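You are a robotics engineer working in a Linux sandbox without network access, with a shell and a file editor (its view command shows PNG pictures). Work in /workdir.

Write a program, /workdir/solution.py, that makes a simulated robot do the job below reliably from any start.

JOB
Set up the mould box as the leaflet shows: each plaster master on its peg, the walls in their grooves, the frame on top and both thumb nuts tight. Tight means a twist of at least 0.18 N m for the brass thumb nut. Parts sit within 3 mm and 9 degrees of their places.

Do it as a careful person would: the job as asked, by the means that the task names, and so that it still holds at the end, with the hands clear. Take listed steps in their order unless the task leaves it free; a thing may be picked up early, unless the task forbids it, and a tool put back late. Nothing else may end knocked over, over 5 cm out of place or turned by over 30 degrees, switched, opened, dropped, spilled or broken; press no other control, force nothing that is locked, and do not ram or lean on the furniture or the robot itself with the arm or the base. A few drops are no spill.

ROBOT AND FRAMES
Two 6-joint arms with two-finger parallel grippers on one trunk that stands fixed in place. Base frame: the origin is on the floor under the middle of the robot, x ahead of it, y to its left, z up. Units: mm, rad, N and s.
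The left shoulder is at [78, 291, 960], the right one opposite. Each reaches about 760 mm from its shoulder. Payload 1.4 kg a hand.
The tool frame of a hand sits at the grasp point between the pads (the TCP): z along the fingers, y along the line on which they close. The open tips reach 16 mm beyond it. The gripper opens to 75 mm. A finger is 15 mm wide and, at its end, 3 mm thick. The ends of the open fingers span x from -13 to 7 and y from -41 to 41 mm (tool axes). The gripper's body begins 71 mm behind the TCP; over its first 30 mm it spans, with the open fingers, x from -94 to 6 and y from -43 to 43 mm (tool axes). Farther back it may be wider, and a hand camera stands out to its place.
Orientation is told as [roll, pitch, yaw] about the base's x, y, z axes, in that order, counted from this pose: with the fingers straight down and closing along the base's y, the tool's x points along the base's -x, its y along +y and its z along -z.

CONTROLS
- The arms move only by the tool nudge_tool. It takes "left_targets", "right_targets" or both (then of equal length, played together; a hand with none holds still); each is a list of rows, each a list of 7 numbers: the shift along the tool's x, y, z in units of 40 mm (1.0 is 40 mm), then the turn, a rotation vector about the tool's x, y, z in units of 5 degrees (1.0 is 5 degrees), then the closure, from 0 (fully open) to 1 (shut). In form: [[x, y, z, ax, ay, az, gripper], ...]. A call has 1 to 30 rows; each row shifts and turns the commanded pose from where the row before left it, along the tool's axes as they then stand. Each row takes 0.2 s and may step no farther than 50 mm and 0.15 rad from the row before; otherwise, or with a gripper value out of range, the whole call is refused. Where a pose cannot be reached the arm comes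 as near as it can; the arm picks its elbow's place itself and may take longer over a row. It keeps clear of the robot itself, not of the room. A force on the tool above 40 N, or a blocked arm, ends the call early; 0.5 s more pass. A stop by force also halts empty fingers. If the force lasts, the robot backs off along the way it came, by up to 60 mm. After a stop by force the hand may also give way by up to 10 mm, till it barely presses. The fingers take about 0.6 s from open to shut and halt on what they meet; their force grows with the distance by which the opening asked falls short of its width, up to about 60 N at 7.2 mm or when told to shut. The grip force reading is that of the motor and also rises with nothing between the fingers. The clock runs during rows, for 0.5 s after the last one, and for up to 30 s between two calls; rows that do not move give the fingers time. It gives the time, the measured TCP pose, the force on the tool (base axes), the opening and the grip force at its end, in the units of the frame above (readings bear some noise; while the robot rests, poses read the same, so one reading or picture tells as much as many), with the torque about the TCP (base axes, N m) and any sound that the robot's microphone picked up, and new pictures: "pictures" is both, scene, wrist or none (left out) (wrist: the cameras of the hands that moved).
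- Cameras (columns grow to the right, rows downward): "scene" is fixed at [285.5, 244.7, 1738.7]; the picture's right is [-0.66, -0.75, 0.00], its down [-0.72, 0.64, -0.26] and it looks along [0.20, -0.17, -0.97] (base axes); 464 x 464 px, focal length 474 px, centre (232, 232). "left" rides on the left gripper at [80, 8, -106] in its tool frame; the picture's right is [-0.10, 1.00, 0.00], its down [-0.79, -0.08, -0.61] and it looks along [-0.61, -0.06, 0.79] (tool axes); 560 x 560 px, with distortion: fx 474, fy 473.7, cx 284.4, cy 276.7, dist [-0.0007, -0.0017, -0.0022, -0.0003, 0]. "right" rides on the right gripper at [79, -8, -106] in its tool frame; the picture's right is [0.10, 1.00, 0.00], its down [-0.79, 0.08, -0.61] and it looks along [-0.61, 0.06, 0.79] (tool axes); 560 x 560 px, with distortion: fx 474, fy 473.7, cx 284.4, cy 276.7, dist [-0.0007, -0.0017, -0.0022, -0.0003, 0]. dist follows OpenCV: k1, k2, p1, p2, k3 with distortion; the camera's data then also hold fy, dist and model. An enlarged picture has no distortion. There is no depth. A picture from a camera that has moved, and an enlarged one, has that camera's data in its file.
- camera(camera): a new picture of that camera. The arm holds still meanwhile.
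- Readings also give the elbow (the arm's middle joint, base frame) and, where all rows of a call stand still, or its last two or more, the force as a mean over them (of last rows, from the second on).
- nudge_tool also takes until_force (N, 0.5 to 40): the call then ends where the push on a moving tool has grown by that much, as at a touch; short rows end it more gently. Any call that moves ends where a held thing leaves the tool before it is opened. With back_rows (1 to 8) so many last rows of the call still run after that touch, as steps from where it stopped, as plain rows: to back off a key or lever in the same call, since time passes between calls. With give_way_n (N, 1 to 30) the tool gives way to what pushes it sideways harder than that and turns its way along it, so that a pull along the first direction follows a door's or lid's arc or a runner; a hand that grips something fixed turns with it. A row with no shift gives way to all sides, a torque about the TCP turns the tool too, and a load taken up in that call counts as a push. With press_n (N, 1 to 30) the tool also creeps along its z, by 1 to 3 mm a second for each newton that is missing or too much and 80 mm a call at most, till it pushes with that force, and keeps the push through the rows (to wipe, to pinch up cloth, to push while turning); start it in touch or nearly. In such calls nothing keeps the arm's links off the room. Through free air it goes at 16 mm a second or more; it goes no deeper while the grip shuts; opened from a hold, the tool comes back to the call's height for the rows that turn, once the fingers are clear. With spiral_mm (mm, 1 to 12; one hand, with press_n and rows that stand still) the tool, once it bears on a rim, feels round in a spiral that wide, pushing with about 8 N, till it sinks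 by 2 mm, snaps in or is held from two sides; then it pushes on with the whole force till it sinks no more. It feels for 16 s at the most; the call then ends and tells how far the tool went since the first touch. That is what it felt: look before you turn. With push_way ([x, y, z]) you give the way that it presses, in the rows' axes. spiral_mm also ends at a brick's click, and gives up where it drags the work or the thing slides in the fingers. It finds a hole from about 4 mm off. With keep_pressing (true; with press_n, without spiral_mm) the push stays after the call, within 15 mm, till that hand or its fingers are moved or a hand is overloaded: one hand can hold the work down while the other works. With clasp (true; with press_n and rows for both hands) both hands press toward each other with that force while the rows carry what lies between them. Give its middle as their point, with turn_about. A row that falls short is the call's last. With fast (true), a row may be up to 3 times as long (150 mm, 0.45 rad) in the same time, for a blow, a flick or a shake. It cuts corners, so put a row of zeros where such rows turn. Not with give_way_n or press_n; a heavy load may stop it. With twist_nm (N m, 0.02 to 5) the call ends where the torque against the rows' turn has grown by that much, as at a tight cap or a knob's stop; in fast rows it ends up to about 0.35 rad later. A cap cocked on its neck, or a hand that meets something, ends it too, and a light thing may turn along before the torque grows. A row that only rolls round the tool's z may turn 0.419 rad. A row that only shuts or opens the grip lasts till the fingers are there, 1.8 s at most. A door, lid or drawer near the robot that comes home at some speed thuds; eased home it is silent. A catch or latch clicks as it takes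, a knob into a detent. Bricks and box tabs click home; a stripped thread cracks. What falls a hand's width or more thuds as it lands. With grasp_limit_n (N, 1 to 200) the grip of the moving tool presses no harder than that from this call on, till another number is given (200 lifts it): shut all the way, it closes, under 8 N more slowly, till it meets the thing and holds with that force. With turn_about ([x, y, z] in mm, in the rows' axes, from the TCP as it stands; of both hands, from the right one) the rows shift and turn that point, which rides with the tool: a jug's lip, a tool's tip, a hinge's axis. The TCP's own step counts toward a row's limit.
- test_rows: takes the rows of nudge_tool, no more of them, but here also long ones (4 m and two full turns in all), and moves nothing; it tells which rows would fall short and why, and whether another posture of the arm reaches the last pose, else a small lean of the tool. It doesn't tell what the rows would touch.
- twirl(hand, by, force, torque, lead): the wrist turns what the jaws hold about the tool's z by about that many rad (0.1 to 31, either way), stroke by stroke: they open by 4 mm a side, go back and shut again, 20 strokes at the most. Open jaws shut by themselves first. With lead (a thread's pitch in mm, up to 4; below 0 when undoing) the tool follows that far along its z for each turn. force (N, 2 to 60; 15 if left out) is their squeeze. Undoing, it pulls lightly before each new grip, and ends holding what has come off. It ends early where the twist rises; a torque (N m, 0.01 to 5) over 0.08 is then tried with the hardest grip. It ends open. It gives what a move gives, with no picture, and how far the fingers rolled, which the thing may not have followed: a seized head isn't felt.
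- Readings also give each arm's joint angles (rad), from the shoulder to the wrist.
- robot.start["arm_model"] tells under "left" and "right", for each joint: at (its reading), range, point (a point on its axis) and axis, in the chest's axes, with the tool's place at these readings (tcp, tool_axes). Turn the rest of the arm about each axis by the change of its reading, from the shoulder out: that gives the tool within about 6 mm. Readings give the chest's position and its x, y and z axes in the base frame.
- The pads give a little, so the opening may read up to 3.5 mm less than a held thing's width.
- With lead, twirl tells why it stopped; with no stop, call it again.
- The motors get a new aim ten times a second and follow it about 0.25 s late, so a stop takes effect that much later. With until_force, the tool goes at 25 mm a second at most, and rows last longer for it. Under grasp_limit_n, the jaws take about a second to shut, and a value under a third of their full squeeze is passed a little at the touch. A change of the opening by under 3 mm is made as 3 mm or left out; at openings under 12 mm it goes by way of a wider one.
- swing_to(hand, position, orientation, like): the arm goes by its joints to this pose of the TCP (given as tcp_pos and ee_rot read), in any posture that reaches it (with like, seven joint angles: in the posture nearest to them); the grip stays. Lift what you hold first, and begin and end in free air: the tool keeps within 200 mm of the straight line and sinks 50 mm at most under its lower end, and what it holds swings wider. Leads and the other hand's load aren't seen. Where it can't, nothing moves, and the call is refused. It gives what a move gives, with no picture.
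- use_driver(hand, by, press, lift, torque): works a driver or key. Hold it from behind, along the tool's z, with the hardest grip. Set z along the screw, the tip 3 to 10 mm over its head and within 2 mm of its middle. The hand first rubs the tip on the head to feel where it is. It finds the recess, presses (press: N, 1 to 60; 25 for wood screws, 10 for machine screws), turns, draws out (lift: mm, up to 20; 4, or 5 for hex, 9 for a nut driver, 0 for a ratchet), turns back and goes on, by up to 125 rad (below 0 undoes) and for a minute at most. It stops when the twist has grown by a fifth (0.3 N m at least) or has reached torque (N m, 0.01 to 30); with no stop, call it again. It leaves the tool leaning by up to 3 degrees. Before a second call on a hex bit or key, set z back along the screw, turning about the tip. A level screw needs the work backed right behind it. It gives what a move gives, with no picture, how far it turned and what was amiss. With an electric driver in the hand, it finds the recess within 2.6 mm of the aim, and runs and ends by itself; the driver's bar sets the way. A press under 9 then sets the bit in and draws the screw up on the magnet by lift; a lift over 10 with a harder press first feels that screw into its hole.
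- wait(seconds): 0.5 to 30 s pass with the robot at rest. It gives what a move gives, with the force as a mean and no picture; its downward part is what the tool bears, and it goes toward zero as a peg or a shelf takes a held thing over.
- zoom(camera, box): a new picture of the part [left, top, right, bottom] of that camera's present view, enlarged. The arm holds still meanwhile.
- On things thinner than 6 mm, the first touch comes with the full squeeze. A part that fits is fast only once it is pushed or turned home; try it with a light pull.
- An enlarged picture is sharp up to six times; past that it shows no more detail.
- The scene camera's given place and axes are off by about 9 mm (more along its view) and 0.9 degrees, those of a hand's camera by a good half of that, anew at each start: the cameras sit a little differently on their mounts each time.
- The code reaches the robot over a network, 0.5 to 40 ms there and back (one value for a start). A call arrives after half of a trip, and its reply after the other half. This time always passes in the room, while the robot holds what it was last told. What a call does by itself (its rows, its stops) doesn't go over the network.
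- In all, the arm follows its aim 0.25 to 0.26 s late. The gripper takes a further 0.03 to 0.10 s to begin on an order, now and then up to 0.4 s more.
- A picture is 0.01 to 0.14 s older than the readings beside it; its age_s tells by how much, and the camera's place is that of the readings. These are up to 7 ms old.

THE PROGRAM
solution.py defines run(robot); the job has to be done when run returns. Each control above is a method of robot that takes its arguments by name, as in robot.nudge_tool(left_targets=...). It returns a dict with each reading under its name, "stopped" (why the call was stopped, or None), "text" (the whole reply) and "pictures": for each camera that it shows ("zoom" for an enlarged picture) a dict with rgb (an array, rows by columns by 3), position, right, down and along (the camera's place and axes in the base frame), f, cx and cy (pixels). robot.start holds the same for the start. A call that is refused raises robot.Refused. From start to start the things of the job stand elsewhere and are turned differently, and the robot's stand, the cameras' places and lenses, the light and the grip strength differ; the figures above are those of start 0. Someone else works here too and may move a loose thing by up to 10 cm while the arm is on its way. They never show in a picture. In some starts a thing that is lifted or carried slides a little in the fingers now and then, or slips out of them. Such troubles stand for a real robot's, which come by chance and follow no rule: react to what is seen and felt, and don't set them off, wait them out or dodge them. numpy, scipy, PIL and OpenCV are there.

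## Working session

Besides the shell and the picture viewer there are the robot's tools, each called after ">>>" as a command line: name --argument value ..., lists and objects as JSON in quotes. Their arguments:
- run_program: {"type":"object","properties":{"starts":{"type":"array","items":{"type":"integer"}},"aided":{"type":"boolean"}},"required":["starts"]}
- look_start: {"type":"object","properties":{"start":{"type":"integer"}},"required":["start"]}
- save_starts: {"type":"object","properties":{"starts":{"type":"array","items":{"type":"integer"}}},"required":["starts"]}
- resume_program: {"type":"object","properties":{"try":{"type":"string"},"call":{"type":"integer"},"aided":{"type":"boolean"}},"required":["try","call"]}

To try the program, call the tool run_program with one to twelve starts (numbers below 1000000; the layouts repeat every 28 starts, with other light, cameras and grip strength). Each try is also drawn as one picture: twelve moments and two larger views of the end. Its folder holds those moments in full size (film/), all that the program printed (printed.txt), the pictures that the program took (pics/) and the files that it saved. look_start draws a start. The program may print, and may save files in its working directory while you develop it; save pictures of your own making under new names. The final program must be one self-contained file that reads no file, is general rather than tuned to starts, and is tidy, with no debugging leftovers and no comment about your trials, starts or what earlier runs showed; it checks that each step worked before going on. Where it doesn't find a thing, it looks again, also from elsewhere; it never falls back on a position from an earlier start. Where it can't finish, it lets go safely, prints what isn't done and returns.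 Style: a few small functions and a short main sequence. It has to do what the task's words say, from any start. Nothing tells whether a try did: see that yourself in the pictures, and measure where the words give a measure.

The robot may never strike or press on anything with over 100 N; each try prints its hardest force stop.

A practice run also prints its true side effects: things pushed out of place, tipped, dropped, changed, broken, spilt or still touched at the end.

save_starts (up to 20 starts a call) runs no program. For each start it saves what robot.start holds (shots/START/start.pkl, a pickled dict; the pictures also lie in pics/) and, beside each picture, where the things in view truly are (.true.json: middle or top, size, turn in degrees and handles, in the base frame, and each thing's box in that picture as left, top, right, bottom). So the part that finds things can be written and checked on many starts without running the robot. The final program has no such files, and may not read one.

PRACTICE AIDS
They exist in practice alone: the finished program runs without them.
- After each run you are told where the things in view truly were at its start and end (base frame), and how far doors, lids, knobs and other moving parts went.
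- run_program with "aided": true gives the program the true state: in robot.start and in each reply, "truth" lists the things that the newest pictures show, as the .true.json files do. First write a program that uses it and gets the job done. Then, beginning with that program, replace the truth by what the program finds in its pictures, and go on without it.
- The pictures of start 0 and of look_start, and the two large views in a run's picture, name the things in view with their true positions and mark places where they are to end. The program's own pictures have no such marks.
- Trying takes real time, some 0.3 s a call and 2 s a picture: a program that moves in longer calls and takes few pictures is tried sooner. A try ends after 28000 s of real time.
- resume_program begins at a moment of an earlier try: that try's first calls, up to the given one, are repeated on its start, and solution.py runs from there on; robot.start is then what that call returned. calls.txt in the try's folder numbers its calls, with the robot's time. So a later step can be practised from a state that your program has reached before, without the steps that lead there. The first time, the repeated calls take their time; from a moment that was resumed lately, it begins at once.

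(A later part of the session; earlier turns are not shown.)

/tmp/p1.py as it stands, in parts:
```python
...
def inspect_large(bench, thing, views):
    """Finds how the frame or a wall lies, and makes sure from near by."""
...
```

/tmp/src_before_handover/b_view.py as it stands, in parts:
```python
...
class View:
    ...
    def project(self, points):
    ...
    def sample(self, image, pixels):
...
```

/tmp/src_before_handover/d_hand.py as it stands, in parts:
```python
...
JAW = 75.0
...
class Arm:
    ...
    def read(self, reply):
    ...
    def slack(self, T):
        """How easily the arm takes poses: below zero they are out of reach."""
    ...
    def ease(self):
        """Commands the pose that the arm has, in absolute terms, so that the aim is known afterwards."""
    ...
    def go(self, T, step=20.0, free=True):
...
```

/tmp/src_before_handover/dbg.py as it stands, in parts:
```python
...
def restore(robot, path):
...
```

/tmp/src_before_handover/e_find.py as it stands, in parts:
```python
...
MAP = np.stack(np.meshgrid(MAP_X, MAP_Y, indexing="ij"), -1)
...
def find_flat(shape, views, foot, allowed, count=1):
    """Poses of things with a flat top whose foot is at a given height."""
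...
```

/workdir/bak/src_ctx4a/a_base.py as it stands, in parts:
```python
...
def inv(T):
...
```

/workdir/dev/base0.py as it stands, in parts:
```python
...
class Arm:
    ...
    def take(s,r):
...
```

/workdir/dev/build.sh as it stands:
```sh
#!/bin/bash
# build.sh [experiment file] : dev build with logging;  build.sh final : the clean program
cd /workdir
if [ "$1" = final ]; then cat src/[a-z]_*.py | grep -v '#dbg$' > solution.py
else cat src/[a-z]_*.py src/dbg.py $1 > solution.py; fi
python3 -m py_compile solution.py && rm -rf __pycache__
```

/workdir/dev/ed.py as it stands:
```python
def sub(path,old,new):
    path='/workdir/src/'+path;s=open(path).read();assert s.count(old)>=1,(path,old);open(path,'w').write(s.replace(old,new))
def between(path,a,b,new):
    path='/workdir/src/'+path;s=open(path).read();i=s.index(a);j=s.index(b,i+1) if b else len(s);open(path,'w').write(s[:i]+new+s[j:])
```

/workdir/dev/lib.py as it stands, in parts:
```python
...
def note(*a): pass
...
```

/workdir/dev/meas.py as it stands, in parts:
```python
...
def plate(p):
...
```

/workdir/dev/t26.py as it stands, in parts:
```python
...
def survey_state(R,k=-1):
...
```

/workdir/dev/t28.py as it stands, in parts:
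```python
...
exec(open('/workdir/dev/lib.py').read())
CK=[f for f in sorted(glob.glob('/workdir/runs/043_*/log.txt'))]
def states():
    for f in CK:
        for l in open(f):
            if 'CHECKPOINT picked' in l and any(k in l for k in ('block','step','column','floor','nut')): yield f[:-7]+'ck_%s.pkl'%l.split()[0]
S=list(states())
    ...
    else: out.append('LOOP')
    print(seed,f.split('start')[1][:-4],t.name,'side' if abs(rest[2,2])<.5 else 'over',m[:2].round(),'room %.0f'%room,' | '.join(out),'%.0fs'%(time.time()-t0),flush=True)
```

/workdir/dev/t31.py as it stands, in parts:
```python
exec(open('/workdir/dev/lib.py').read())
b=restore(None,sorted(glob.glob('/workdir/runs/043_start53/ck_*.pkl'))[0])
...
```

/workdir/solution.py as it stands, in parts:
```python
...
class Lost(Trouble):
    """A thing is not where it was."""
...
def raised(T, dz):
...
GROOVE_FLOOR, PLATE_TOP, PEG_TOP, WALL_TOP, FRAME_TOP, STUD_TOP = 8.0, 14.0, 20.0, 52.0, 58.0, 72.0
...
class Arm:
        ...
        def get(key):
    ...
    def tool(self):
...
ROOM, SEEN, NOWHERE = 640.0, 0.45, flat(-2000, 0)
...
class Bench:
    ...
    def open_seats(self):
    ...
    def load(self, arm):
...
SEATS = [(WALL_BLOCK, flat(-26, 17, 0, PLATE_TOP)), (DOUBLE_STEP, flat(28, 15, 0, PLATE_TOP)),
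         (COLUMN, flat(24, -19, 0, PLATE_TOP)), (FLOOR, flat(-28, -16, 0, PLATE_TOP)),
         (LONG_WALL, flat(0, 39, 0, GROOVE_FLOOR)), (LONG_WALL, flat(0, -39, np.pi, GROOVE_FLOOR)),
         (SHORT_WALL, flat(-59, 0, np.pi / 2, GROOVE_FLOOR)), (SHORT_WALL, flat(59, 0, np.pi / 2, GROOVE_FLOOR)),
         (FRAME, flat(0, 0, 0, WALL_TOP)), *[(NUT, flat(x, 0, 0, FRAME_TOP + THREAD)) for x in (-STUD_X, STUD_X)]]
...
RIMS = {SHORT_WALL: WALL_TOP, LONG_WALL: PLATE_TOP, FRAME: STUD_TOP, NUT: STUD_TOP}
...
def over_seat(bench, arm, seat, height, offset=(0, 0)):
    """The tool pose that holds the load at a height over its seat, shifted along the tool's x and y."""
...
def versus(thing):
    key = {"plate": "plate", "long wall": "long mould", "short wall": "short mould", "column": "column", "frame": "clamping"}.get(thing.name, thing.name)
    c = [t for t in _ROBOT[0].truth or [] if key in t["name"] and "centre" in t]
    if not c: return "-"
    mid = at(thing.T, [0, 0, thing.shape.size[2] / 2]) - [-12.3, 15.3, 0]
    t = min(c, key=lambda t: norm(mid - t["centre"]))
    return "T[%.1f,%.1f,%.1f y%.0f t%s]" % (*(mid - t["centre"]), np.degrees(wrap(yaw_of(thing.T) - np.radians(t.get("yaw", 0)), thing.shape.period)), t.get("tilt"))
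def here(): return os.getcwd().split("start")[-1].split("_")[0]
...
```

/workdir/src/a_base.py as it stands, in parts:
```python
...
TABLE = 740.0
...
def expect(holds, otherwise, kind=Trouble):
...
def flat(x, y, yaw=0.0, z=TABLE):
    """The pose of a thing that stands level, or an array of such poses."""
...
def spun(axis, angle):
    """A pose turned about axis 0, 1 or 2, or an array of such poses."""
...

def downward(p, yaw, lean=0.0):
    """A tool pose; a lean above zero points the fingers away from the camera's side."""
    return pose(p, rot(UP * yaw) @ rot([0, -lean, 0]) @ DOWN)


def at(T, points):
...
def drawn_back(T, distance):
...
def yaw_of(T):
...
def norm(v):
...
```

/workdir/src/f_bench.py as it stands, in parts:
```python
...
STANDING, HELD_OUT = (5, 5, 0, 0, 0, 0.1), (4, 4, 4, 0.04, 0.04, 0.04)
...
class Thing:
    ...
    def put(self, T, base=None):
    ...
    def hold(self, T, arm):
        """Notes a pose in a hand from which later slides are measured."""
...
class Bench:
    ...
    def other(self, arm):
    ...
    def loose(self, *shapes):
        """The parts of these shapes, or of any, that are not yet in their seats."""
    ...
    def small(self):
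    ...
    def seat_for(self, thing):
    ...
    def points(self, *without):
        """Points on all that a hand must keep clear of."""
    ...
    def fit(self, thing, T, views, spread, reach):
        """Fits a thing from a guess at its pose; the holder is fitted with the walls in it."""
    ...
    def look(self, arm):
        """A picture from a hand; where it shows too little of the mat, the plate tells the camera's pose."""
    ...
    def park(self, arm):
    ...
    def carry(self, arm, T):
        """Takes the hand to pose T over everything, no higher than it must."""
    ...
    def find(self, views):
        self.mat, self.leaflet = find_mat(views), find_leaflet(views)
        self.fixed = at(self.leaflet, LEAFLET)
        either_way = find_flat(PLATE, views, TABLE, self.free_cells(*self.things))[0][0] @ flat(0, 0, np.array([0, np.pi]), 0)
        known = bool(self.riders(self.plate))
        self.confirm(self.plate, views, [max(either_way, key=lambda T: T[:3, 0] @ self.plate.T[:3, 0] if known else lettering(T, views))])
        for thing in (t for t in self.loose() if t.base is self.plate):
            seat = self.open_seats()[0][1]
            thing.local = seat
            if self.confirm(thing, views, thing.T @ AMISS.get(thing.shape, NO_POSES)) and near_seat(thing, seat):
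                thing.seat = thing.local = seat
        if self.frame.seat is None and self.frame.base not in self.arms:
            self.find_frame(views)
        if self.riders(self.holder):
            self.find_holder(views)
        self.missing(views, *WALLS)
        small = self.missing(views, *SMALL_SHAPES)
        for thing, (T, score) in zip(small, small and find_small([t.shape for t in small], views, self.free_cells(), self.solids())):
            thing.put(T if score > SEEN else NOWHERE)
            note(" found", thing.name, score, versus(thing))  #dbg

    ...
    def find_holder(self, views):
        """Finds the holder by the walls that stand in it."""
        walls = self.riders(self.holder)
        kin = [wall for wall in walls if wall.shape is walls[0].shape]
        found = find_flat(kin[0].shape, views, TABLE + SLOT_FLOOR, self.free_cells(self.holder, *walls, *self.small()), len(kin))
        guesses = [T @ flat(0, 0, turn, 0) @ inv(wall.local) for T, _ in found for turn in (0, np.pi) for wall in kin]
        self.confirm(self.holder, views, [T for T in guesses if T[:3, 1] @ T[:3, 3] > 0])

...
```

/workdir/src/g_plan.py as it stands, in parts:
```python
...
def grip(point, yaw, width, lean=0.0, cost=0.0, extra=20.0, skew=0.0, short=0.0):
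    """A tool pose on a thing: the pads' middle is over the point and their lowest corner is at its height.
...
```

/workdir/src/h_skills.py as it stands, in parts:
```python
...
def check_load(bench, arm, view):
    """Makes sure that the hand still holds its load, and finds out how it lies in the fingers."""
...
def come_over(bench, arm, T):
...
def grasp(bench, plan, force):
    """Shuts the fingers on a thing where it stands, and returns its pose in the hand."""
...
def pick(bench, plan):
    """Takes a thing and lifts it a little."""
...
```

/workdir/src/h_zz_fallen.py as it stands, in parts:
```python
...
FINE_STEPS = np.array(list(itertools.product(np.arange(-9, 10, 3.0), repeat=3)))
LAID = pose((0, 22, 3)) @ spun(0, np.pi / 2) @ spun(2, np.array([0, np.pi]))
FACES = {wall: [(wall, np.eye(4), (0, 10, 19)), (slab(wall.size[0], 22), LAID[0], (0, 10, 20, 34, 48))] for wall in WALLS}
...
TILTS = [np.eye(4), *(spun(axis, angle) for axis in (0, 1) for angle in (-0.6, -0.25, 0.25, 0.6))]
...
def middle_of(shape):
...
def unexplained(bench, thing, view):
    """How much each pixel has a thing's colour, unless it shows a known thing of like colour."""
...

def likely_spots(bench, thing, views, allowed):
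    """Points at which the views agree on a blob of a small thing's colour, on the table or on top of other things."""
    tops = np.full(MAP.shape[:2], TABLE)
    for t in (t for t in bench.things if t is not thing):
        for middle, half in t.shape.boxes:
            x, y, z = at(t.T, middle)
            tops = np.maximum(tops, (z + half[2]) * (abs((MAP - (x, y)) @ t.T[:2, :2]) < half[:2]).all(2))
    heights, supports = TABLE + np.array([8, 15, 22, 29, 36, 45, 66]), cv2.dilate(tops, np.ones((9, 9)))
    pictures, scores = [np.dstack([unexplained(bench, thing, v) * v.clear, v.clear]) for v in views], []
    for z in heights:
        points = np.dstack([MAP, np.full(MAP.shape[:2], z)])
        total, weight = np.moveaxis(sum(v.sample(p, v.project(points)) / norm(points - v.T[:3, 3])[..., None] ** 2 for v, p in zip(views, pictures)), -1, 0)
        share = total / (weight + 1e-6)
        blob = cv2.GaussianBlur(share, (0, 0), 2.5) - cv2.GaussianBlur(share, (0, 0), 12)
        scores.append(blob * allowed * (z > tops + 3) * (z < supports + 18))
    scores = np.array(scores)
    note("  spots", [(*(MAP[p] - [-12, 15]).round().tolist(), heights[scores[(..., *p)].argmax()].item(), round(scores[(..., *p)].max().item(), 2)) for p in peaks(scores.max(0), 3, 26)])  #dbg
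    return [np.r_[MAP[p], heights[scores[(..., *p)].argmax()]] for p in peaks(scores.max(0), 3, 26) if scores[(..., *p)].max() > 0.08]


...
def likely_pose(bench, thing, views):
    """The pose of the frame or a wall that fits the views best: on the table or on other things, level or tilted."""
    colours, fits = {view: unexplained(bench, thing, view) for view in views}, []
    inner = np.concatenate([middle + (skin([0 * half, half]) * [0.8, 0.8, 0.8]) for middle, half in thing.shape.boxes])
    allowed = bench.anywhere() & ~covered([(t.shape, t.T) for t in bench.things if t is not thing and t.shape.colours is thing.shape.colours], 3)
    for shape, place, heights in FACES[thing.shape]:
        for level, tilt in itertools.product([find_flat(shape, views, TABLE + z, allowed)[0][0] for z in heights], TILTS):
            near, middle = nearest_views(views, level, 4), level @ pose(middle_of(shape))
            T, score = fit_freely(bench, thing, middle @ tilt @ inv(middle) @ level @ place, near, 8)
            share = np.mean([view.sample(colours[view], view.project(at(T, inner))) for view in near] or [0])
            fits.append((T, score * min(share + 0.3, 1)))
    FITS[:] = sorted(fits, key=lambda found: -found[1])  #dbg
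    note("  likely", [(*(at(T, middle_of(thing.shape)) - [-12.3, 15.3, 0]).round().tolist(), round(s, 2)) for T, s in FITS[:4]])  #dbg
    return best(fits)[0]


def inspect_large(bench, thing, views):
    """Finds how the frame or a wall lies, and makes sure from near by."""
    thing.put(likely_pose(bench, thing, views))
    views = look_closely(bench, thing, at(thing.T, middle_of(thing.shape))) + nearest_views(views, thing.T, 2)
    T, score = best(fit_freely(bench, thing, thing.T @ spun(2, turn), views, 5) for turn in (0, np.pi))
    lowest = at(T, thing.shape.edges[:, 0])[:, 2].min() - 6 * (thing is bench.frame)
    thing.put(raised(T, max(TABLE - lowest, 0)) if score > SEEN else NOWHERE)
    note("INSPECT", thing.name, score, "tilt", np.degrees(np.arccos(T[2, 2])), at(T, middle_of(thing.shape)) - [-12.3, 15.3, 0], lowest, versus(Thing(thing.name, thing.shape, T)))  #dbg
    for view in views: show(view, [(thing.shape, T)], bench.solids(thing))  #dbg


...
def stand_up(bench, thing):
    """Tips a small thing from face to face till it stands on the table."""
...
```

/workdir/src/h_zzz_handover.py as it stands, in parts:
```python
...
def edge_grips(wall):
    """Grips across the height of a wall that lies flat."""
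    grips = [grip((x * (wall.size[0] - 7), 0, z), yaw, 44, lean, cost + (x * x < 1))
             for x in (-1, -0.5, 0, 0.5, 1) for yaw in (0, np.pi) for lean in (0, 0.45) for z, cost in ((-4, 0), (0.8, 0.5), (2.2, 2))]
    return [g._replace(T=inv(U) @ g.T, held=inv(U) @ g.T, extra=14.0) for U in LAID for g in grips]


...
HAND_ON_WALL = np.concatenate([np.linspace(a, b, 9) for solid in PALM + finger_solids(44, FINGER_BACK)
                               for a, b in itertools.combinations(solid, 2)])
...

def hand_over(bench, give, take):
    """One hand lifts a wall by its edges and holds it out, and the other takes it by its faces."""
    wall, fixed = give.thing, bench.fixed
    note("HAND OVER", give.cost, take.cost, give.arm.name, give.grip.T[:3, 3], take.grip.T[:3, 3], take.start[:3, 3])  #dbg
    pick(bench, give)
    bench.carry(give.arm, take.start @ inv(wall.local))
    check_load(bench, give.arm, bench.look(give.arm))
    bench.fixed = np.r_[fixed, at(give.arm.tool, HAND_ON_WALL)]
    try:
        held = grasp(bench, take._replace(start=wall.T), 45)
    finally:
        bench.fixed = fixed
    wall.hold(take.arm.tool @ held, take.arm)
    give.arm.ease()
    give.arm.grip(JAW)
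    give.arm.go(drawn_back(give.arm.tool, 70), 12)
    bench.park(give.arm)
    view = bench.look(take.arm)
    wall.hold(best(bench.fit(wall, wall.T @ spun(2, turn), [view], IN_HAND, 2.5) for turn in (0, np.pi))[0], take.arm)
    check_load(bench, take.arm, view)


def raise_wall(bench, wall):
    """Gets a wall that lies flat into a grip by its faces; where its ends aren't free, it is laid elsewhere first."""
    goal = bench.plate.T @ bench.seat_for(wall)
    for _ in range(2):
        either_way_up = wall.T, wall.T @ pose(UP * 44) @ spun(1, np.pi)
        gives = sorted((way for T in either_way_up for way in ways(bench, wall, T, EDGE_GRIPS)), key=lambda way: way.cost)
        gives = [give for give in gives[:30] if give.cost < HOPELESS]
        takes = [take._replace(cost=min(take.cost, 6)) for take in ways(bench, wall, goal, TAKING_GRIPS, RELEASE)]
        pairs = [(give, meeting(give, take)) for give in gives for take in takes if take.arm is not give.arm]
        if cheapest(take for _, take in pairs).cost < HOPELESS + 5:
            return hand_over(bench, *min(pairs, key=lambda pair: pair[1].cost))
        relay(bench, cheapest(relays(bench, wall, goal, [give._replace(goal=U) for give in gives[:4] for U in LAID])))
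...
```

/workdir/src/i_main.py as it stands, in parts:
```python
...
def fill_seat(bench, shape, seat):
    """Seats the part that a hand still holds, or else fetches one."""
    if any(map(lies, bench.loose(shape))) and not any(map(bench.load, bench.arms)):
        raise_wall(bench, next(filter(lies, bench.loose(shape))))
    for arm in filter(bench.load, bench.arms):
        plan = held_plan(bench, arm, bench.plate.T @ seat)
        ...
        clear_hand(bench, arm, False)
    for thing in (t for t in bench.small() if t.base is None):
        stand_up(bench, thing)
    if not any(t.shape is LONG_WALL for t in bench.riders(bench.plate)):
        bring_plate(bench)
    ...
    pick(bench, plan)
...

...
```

```bash
cd /workdir && cat > /tmp/p2.py <<'E'
exec(open('/workdir/dev/ed.py').read())
between('h_zzz_handover.py','def hand_over(','def raise_wall(','''def take_over(bench, take):
    """Shuts the fingers on a wall that the other hand holds out; the look at its top tells which face is notched."""
    wall, arm = take.thing, take.arm
    come_over(bench, arm, wall.T @ take.grip.T)
    view = bench.look(arm)
    turn = max(HALF_TURNS, key=lambda turn: bench.fit(wall, wall.T @ turn, [view], HELD_OUT, 6)[1])
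    note("  notch", [round(bench.fit(wall, wall.T @ turn, [view], HELD_OUT, 6)[1], 2) for turn in HALF_TURNS])  #dbg
    held = grasp(bench, take._replace(start=wall.T), 45)
    wall.hold(arm.tool @ held @ turn, arm)


def hand_over(bench, give, take):
    """One hand lifts a wall by its edges and holds it out, the other takes it, and the empty hand withdraws."""
    wall, fixed = give.thing, bench.fixed
    note("HAND OVER", give.cost, take.cost, give.arm.name, give.grip.T[:3, 3], take.grip.T[:3, 3], take.start[:3, 3])  #dbg
    pick(bench, give)
    bench.carry(give.arm, take.start @ inv(wall.local))
    check_load(bench, give.arm, bench.look(give.arm))
    bench.fixed = np.r_[fixed, at(give.arm.tool, HAND_ON_WALL)]
    try:
        take_over(bench, take)
    finally:
        bench.fixed, empty = fixed, bench.other(wall.base)
        empty.ease()
        empty.grip(JAW)
        empty.go(drawn_back(empty.tool, 70), 12)
        bench.park(empty)
    check_load(bench, take.arm, bench.look(take.arm))


''')
sub('a_base.py','''def downward(''','''HALF_TURNS = spun(2, np.array([0, np.pi]))


def downward(''')
sub('h_zz_fallen.py','@ spun(2, np.array([0, np.pi]))','@ HALF_TURNS')
sub('h_zz_fallen.py','''thing.T @ spun(2, turn), views, 5) for turn in (0, np.pi))
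    lowest = at(T, thing.shape.edges[:, 0])[:, 2].min() - 6 * (thing is bench.frame)''','''U, views, 5) for U in thing.T @ HALF_TURNS)
    lowest = at(T, thing.shape.skin)[:, 2].min()''')
sub('f_bench.py','[0][0] @ flat(0, 0, np.array([0, np.pi]), 0)','[0][0] @ HALF_TURNS')
sub('f_bench.py','[T @ flat(0, 0, turn, 0) @ inv(wall.local) for T, _ in found for turn in (0, np.pi) for wall in kin]','[U @ inv(wall.local) for T, _ in found for U in T @ HALF_TURNS for wall in kin]')
sub('i_main.py','''    if any(map(lies, bench.loose(shape))) and not any(map(bench.load, bench.arms)):
        raise_wall(bench, next(filter(lies, bench.loose(shape))))
''','')
sub('i_main.py','''    for thing in (t for t in bench.small() if t.base is None):
        stand_up(bench, thing)
''','''    for wall in filter(lies, bench.loose()):
        return raise_wall(bench, wall)
    for thing in (t for t in bench.small() if t.base is None):
        stand_up(bench, thing)
''')
E
python3 /tmp/p2.py; grep -h " grip 0 " runs/043_*/log.txt | awk '{print int($5+0.5), int($6/5)*5}' | sort -n | uniq -c | head -40
cat > dev/t32.py <<'E'
# planner only: a wall lies somewhere
exec(open('/workdir/dev/lib.py').read())
def states():
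    for f in sorted(glob.glob('/workdir/runs/043_*/log.txt')):
        for l in open(f):
            if 'CHECKPOINT picked' in l and 'wall' in l and 'block' not in l: yield f[:-7]+'ck_%s.pkl'%l.split()[0]
S=list(states())
def hand_over(b,g,t): print('  HAND',g.arm.name,'%.1f %.1f'%(g.cost,t.cost),g.grip.T[:3,3].round(),t.grip.T[:3,3].round(),t.start[:3,3],'yaws',[np.degrees(yaw_of(t.start@p.grip.T)).round() for p in (g,t)],'slack',[p.arm.slack(t.start@p.grip.T).round() for p in (g,t)])
def relay(b,p):
    expect(p.arm,'no relay');print('  relay',p.arm.name,p.cost);p.thing.put(p.goal)
for seed in range(int(sys.argv[1]),int(sys.argv[2])):
    r=np.random.default_rng(seed);f=S[r.integers(len(S))];b=restore(None,f);t=[t for t in b.things if t.base in b.arms][0];p0=t.T[:2,3];p1=(b.plate.T@b.seat_for(t))[:2,3]
    for _ in range(500):
        T=flat(*(p0+(p1-p0)*r.uniform()+r.normal(0,40,2)),r.uniform(0,7))@LAID[r.integers(2)];m=at(T,middle_of(t.shape))
        loc=at(inv(T),b.points(t))-middle_of(t.shape);room=(abs(loc)-[t.shape.size[0],30,22]).max(1).min()
        if room>0 and room<(4 if seed%2 else 99) and m[0]>b.mat[0,0]: break
    t.put(T);t0=time.time();print(seed,t.name,m.round(),'room %.0f'%room)
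    try: raise_wall(b,t)
    except Trouble as e: print('  ',e)
    print('   %.0fs'%(time.time()-t0))
E
(python3 dev/t32.py 0 10 > /tmp/a.txt 2>&1 &  python3 dev/t32.py 10 20 > /tmp/b.txt 2>&1; wait; cat /tmp/a.txt /tmp/b.txt)
```

```text
      2 5 45
     32 5 50
     12 5 55
     15 6 10
      1 6 45
      1 6 5
      4 6 50
      1 6 55
      1 12 40
      6 13 15
      1 13 20
      5 13 25
      2 13 35
      3 13 40
      1 19 45
      4 19 50
      4 19 55
     13 20 20
      3 20 25
     24 25 20
      7 25 25
      4 25 45
     38 25 50
     19 25 55
     22 26 20
      5 26 25
      6 26 45
     44 26 50
     52 26 55
     13 26 60
      1 35 55
      3 38 20
      1 38 25
      1 39 40
      2 39 45
      1 39 50
0 long wall [477. 140. 743.] room 34
  HAND left 1.5 6.1 [ 66. -15.  22.] [-6.  0. 42.] [380. -30. 900.] yaws [np.float64(-45.0), np.float64(135.0)] slack [np.float64(111.0), np.float64(75.0)]
   3s
1 short wall [410. 330. 743.] room 4
  HAND left 0.6 9.6 [30. 14. 22.] [-12.   0.  44.] [340. -30. 900.] yaws [np.float64(15.0), np.float64(15.0)] slack [np.float64(153.0), np.float64(97.0)]
   5s
2 long wall [500. 153. 743.] room 25
  HAND left 0.7 4.5 [-62.  14.  22.] [-6.  0. 42.] [380.  60. 900.] yaws [np.float64(-15.0), np.float64(-15.0)] slack [np.float64(119.0), np.float64(129.0)]
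   3s
3 long wall [404. 213. 743.] room 1
  HAND left 1.4 5.2 [-62.  14.  22.] [-6.  0. 42.] [380.  60. 900.] yaws [np.float64(-15.0), np.float64(-15.0)] slack [np.float64(119.0), np.float64(129.0)]
   4s
4 long wall [556. 169. 743.] room 2
  HAND left 1.8 7.7 [-62.  14.  22.] [-6.  0. 42.] [380.  60. 900.] yaws [np.float64(-15.0), np.float64(-15.0)] slack [np.float64(122.0), np.float64(130.0)]
   2s
5 short wall [383. 345. 743.] room 3
  HAND left 1.5 8.6 [-36.  15.  22.] [-1.  0. 44.] [380. -30. 900.] yaws [np.float64(-30.0), np.float64(-30.0)] slack [np.float64(144.0), np.float64(130.0)]
   4s
6 short wall [317. 327. 743.] room 42
  HAND left 1.6 8.6 [-36.  15.  22.] [-1.  0. 44.] [380. -30. 900.] yaws [np.float64(-15.0), np.float64(-15.0)] slack [np.float64(127.0), np.float64(151.0)]
   3s
7 long wall [508. 200. 743.] room 1
  HAND left 1.6 6.4 [-56. -15.  22.] [-6.  0. 42.] [340.  60. 900.] yaws [np.float64(-30.0), np.float64(150.0)] slack [np.float64(129.0), np.float64(57.0)]
   1s
8 long wall [622. 204. 743.] room 11
  HAND left 2.8 10.1 [-36.  15.  22.] [-6.  0. 42.] [380. -30. 900.] yaws [np.float64(-15.0), np.float64(-15.0)] slack [np.float64(120.0), np.float64(151.0)]
   1s
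9 long wall [419. 268. 743.] room 3
  HAND left 0.6 7.4 [60. 14. 22.] [-6.  0. 42.] [300. -30. 900.] yaws [np.float64(15.0), np.float64(15.0)] slack [np.float64(133.0), np.float64(119.0)]
   2s
10 short wall [462. 225. 743.] room 0
  HAND left 2.0 7.8 [-36.  15.  22.] [-1.  0. 44.] [380. -30. 900.] yaws [np.float64(-30.0), np.float64(-30.0)] slack [np.float64(144.0), np.float64(123.0)]
   5s
11 long wall [528. 166. 743.] room 3
  HAND left 4.6 11.8 [56. 15. 22.] [-6.  0. 42.] [340. -30. 900.] yaws [np.float64(-0.0), np.float64(-0.0)] slack [np.float64(162.0), np.float64(138.0)]
   3s
12 long wall [438. 267. 743.] room 10
  HAND left 1.5 3.6 [-66.  15.  22.] [ 6. -0. 42.] [380. -30. 900.] yaws [np.float64(-45.0), np.float64(135.0)] slack [np.float64(113.0), np.float64(81.0)]
   2s
13 short wall [386. 234. 743.] room 4
  HAND left 1.5 7.3 [-36.  15.  22.] [-1.  0. 44.] [380. -30. 900.] yaws [np.float64(-30.0), np.float64(-30.0)] slack [np.float64(143.0), np.float64(127.0)]
   4s
14 short wall [318. 172. 743.] room 0
  HAND left 1.5 7.3 [-36.  15.  22.] [-1.  0. 44.] [380. -30. 900.] yaws [np.float64(-15.0), np.float64(-15.0)] slack [np.float64(143.0), np.float64(125.0)]
   4s
15 long wall [450. 169. 743.] room 2
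  HAND left 0.9 7.5 [ 62. -14.  22.] [-6.  0. 42.] [340.  15. 900.] yaws [np.float64(-30.0), np.float64(150.0)] slack [np.float64(90.0), np.float64(61.0)]
   2s
16 short wall [492. 196. 743.] room 7
   no relay
   1s
17 short wall [478. 182. 743.] room 3
  HAND left 6.4 15.1 [-30.  14.  22.] [-1.  0. 44.] [340. -30. 900.] yaws [np.float64(-165.0), np.float64(15.0)] slack [np.float64(44.0), np.float64(99.0)]
   2s
18 short wall [329. 159. 743.] room 11
  relay left 7.306594659645442
  HAND left 0.6 7.9 [-30.  14.  22.] [-1.  0. 44.] [340. -30. 900.] yaws [np.float64(-165.0), np.float64(15.0)] slack [np.float64(47.0), np.float64(99.0)]
   7s
19 long wall [462. 258. 743.] room 3
  HAND left 0.6 4.8 [-62.  14.  22.] [-6.  0. 42.] [380.  60. 900.] yaws [np.float64(-15.0), np.float64(-15.0)] slack [np.float64(120.0), np.float64(132.0)]
   2s
```

```bash
cd /workdir && python3 - <<'E'
exec(open('/workdir/dev/ed.py').read())
sub('h_zzz_handover.py','''    grips = [grip((x * (wall.size[0] - 7), 0, z), yaw, 44, lean, cost + (x * x < 1))
             for x in (-1, -0.5, 0, 0.5, 1) for yaw in (0, np.pi) for lean in (0, 0.45) for z, cost in ((-4, 0), (0.8, 0.5), (2.2, 2))]
''','''    choices = itertools.product((-1, -0.5, 0, 0.5, 1), (0, np.pi), (0, 0.4, -0.4), ((-4, 0), (0.8, 0.5), (2.2, 2)))
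    grips = [grip((x * (wall.size[0] - 7), 0, z), yaw, 44, lean, cost + (x * x < 1) + 2 * abs(lean)) for x, yaw, lean, (z, cost) in choices]
''')
E
python3 dev/t32.py 16 19
cat > dev/e22.py <<'E'
MOST_TROUBLES=9
PLANS=[(0,4,8),(1,6,9),(2,5,10),(3,7,8),(4,6,8),(5,7,9),(0,6,10),(1,4,9),(5,8,10),(7,8,9),(4,7,10),(5,6,8)]
DROPS=set(PLANS[int(here())%12]);RNG=np.random.default_rng(int(here()))
def let_slip(b, arm, T, u):
    rows = arm.rows
    def cut(aims):
        r = rows(aims); j = max(int(u * (len(r) - 4)), 0)
        for row in r[j:]: row[6] = float(1 - (arm.width + 4) / JAW)
        return r[:j + 4]
    arm.rows = cut
    try: b.carry(arm, T)
    except Trouble: pass
    del arm.rows
    arm.closure = float(1 - (arm.width + 8) / JAW); arm.ease()
_lower_in = lower_in
def lower_in(b, arm, seat):
    k = len(SEATS) - len(b.open_seats()); t = b.load(arm)
    if k not in DROPS: return _lower_in(b, arm, seat)
    DROPS.remove(k); rim = RIMS.get(t.shape, PEG_TOP) - seat[2, 3]
    let_slip(b, arm, over_seat(b, arm, seat, rim + 30), RNG.uniform(0.1, 0.9))
    t.put(NOWHERE); at_ = arm.tool[:3, 3] - [-12.3, 15.3, 0]
    arm.go(raised(arm.tool, 60)); b.park(arm); arm.robot.camera(camera="scene")
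    key = {"long wall": "long mould", "short wall": "short mould", "frame": "clamping"}.get(t.name, t.name)
    note("DROP", t.name, at_.round(), [(u["centre"], u.get("tilt"), u.get("yaw")) for u in arm.robot.truth if key in u["name"] and "centre" in u])
    raise Lost("dropped on purpose")
def tighten(b): pass
E
dev/build.sh dev/e22.py; python3 -m pyflakes solution.py 2>/dev/null | head; python3 - <<'E'
exec(open('/workdir/dev/t26.py').read().split("if __name__")[0])
FITS=[]
def show(*a): pass
for r in ('044_start15','044_start3'):
    b,vs=survey_state('/workdir/runs/'+r)
    look_closely=lambda *a: []
    note=lambda *a: print(*a)
    for t in b.things[3:8]:
        if t.base is None: inspect_large(b,t,vs)
    note=lambda *a: 0
E
```

```text
16 short wall [492. 196. 743.] room 7
   no relay
   3s
17 short wall [478. 182. 743.] room 3
  HAND left 6.4 15.1 [-30.  14.  22.] [-1.  0. 44.] [340. -30. 900.] yaws [np.float64(-165.0), np.float64(15.0)] slack [np.float64(44.0), np.float64(99.0)]
   2s
18 short wall [329. 159. 743.] room 11
  relay left 7.306594659645442
  HAND left 0.6 7.9 [-30.  14.  22.] [-1.  0. 44.] [340. -30. 900.] yaws [np.float64(-165.0), np.float64(15.0)] slack [np.float64(47.0), np.float64(99.0)]
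   12s
  likely [(515.0, -128.0, 757.0, np.float32(0.9)), (515.0, -128.0, 757.0, np.float32(0.9)), (515.0, -128.0, 757.0, np.float32(0.9)), (515.0, -128.0, 757.0, np.float32(0.9))]
INSPECT frame 0.9069923225461705 tilt 0.3099140178508228 [ 514.42 -128.58  757.56] 754.1561673431588 
  likely [(469.0, 316.0, 762.0, np.float32(0.85)), (469.0, 316.0, 762.0, np.float32(0.85)), (469.0, 316.0, 762.0, np.float32(0.76)), (469.0, 316.0, 762.0, np.float32(0.76))]
INSPECT long wall 0.7498280536414643 tilt 92.1071746129164 [470.49 316.22 762.33] 758.2983006633837 
  likely [(287.0, 324.0, 744.0, np.float32(0.4)), (287.0, 324.0, 744.0, np.float32(0.39)), (287.0, 324.0, 744.0, np.float32(0.39)), (286.0, 325.0, 744.0, np.float32(0.39))]
INSPECT short wall 0.43157545588923574 tilt 91.54064877589461 [286.72 323.94 743.29] 739.1329438616218 
  likely [(423.0, -28.0, 757.0, np.float32(0.92)), (423.0, -28.0, 757.0, np.float32(0.92)), (423.0, -28.0, 757.0, np.float32(0.92)), (423.0, -28.0, 757.0, np.float32(0.92))]
INSPECT frame 0.9470917640394432 tilt 0.3562070250035862 [422.75 -27.8  757.  ] 753.6642099994126 
  likely [(422.0, 384.0, 765.0, 0.6), (422.0, 384.0, 765.0, 0.6), (422.0, 384.0, 766.0, 0.6), (422.0, 384.0, 765.0, 0.59)]
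INSPECT long wall 0.624434862276721 tilt 87.18853660644591 [421.91 384.15 765.33] 758.1761808837063 
  likely [(479.0, 438.0, 746.0, np.float32(0.22)), (406.0, -12.0, 739.0, np.float32(0.12)), (206.0, 582.0, 782.0, np.float32(0.11)), (233.0, -342.0, 777.0, np.float32(0.11))]
INSPECT short wall 0.5747562072679225 tilt 32.304323847853475 [478.96 438.07 744.75] 721.6841041475369 
```

```bash
cd /workdir && grep -h "DROP.*wall [(]" runs/044_start15/log.txt runs/044_start3/log.txt | cut -c1-400; python3 dev/t30.py v/a.png 044_start15 044_start3
```

```text
339 DROP long wall (416,79,837) [([493.0, 317.0, 767.0], 2, -88.0), ([468.0, 315.0, 762.0], 90, -88.0)]
359 DROP short wall (401,110,869) [([409.0, 314.0, 767.0], 0, -87.0), ([303.0, 308.0, 743.0], 90, -88.0)]
214 DROP long wall (411,267,841) [([488.0, 380.0, 767.0], 0, -118.0), ([423.0, 382.0, 765.0], 90, -126.0)]
236 DROP short wall (425,131,855) [([412.0, 420.0, 767.0], 6, -118.0), ([390.0, 413.0, 781.0], 0, -125.0)]
044_start15 [('frame', array([ 515., -128.,  754.]), False), ('long wall', array([494., 318., 745.]), True), ('long wall', array([-1988.,   -15.,   740.]), False), ('short wall', array([409., 314., 745.]), True), ('short wall', array([-1988.,   -15.,   740.]), False)]
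   frame 0.9 [ 515. -128.  757.] tilt 0.0 21s
   frame 0.21 [ 521. -126.  749.] tilt 39.0 21s
   frame 0.17 [ 508. -132.  772.] tilt 9.0 21s
   long wall 0.85 [469. 316. 762.] tilt 91.0 20s
   long wall 0.75 [476. 316. 752.] tilt 90.0 20s
   long wall 0.48 [304. 279. 744.] tilt 92.0 20s
   short wall 0.15 [ 550. -122.  736.] tilt 130.0 19s
   short wall 0.14 [663.  59. 780.] tilt 113.0 19s
   short wall 0.13 [ 553. -122.  744.] tilt 107.0 19s
044_start3 [('frame', array([423., -28., 754.]), False), ('long wall', array([487., 381., 745.]), True), ('long wall', array([-1988.,   -15.,   740.]), False), ('short wall', array([410., 422., 745.]), True), ('short wall', array([-1988.,   -15.,   740.]), False)]
   frame 0.92 [423. -28. 757.] tilt 0.0 24s
   frame 0.29 [449. 178. 743.] tilt 10.0 24s
   frame 0.24 [421. -16. 771.] tilt 3.0 24s
   long wall 0.6 [422. 384. 765.] tilt 88.0 24s
   long wall 0.44 [424. 391. 756.] tilt 128.0 24s
   long wall 0.39 [417. 379. 772.] tilt 99.0 24s
   short wall 0.2 [480. 439. 746.] tilt 33.0 19s
   short wall 0.12 [406. -12. 739.] tilt 79.0 19s
   short wall 0.11 [206. 582. 782.] tilt 9.0 19s
```

View /workdir/v/a.png

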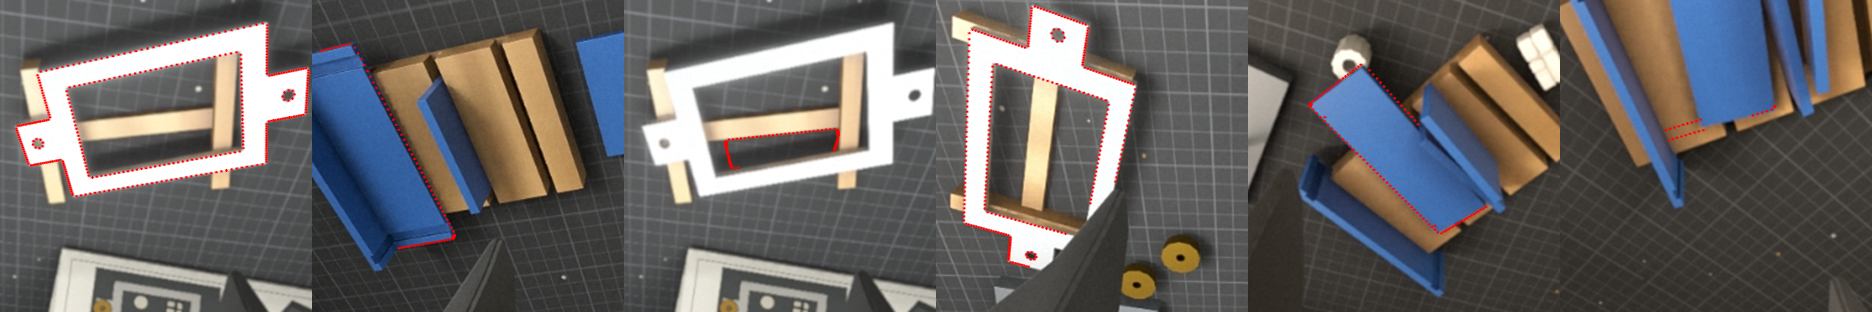

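```bash
cd /workdir && cat > /tmp/p3.py <<'E'
exec(open('/workdir/dev/ed.py').read())
sub('h_zz_fallen.py','''def likely_spots(''','''def colour_map(colours, z):
    """For each cell at height z, how well the views agree on a colour; they are given with their pictures of it."""
    points, total, weights = np.dstack([MAP, np.full(MAP.shape[:2], z)]), 0, 1e-6
    for view, colour in colours.items():
        pixels = view.project(points)
        weight = view.sample(view.clear, pixels) / norm(points - view.T[:3, 3]) ** 2
        total, weights = total + weight * view.sample(colour, pixels), weights + weight
    return total / weights


def likely_spots(''')
between('h_zz_fallen.py','    pictures, scores = [np.dstack','        blob = cv2','''    colours, scores = {view: unexplained(bench, thing, view) for view in views}, []
    for z in heights:
        share = colour_map(colours, z)
''')
sub('h_zz_fallen.py','''        for level, tilt in itertools.product([find_flat(shape, views, TABLE + z, allowed)[0][0] for z in heights], TILTS):
''','''        shares = (cv2.GaussianBlur(colour_map(colours, TABLE + z + shape.size[2]), (0, 0), thing.shape.size[1] / 2 + 5) for z in heights)
        levels = [find_flat(shape, views, TABLE + z, allowed * share)[0][0] for z, share in zip(heights, shares)]
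        for level, tilt in itertools.product(levels, TILTS):
''')
E
python3 /tmp/p3.py; (python3 dev/t30.py v/a1.png 044_start15 044_start3 > /tmp/a.txt 2>&1 & python3 dev/t30.py v/a2.png 044_start0 044_start10 > /tmp/b.txt 2>&1; wait; cat /tmp/a.txt /tmp/b.txt); python3 -c "
import cv2,numpy as np
a,b=cv2.imread('v/a1.png'),cv2.imread('v/a2.png');cv2.imwrite('v/a.png',np.vstack([a,b]))"
```

```text
044_start15 [('frame', array([ 515., -128.,  754.]), False), ('long wall', array([494., 318., 745.]), True), ('long wall', array([-1988.,   -15.,   740.]), False), ('short wall', array([409., 314., 745.]), True), ('short wall', array([-1988.,   -15.,   740.]), False)]
   frame 0.9 [ 515. -128.  757.] tilt 0.0 27s
   frame 0.27 [ 511. -130.  766.] tilt 6.0 27s
   frame 0.21 [ 521. -126.  749.] tilt 39.0 27s
   long wall 0.85 [469. 316. 762.] tilt 91.0 24s
   long wall 0.75 [476. 316. 752.] tilt 90.0 24s
   long wall 0.44 [470. 320. 743.] tilt 94.0 24s
   short wall 0.12 [660.  64. 787.] tilt 85.0 25s
   short wall 0.12 [655.  64. 794.] tilt 67.0 25s
   short wall 0.12 [285. 240. 775.] tilt 95.0 25s
044_start3 [('frame', array([423., -28., 754.]), False), ('long wall', array([487., 381., 745.]), True), ('long wall', array([-1988.,   -15.,   740.]), False), ('short wall', array([410., 422., 745.]), True), ('short wall', array([-1988.,   -15.,   740.]), False)]
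   frame 0.92 [423. -28. 757.] tilt 0.0 26s
   frame 0.24 [421. -16. 771.] tilt 3.0 26s
   frame 0.2 [454. 197. 750.] tilt 3.0 26s
   long wall 0.6 [422. 384. 765.] tilt 88.0 32s
   long wall 0.44 [424. 391. 756.] tilt 128.0 32s
   long wall 0.39 [417. 379. 772.] tilt 99.0 32s
   short wall 0.17 [621.  93. 786.] tilt 94.0 23s
   short wall 0.15 [391. 502. 744.] tilt 83.0 23s
   short wall 0.13 [399. 503. 765.] tilt 80.0 23s
044_start0 [('frame', array([-1988.,   -15.,   740.]), False), ('long wall', array([582., 339., 745.]), True), ('long wall', array([-1988.,   -15.,   740.]), False), ('short wall', array([500., 317., 745.]), True), ('short wall', array([-1988.,   -15.,   740.]), False)]
   frame 0.94 [ 513. -143.  751.] tilt 10.0 28s
   frame 0.21 [ 503. -149.  764.] tilt 24.0 28s
   frame 0.19 [ 518. -139.  743.] tilt 40.0 28s
   long wall 0.7 [541. 328. 768.] tilt 2.0 25s
   long wall 0.45 [424. 265. 746.] tilt 98.0 25s
   long wall 0.44 [519. 317. 800.] tilt 106.0 25s
   short wall 0.8 [418. 295. 744.] tilt 91.0 23s
   short wall 0.45 [410. 297. 761.] tilt 57.0 23s
   short wall 0.42 [420. 280. 747.] tilt 99.0 23s
044_start10 [('frame', array([-1988.,   -15.,   740.]), False), ('long wall', array([549., 347., 745.]), True), ('long wall', array([-1988.,   -15.,   740.]), False), ('short wall', array([465., 352., 745.]), True), ('short wall', array([-1988.,   -15.,   740.]), False)]
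   frame 0.91 [456. -43. 755.] tilt 7.0 29s
   frame 0.25 [460. -41. 744.] tilt 10.0 29s
   frame 0.19 [448. -58. 773.] tilt 3.0 29s
   long wall 0.79 [509. 259. 755.] tilt 92.0 32s
   long wall 0.69 [512. 272. 758.] tilt 100.0 32s
   long wall 0.5 [512. 278. 766.] tilt 100.0 32s
   short wall 0.77 [420. 322. 782.] tilt 1.0 24s
   short wall 0.33 [426. 325. 771.] tilt 17.0 24s
   short wall 0.27 [428. 320. 759.] tilt 127.0 24s
```

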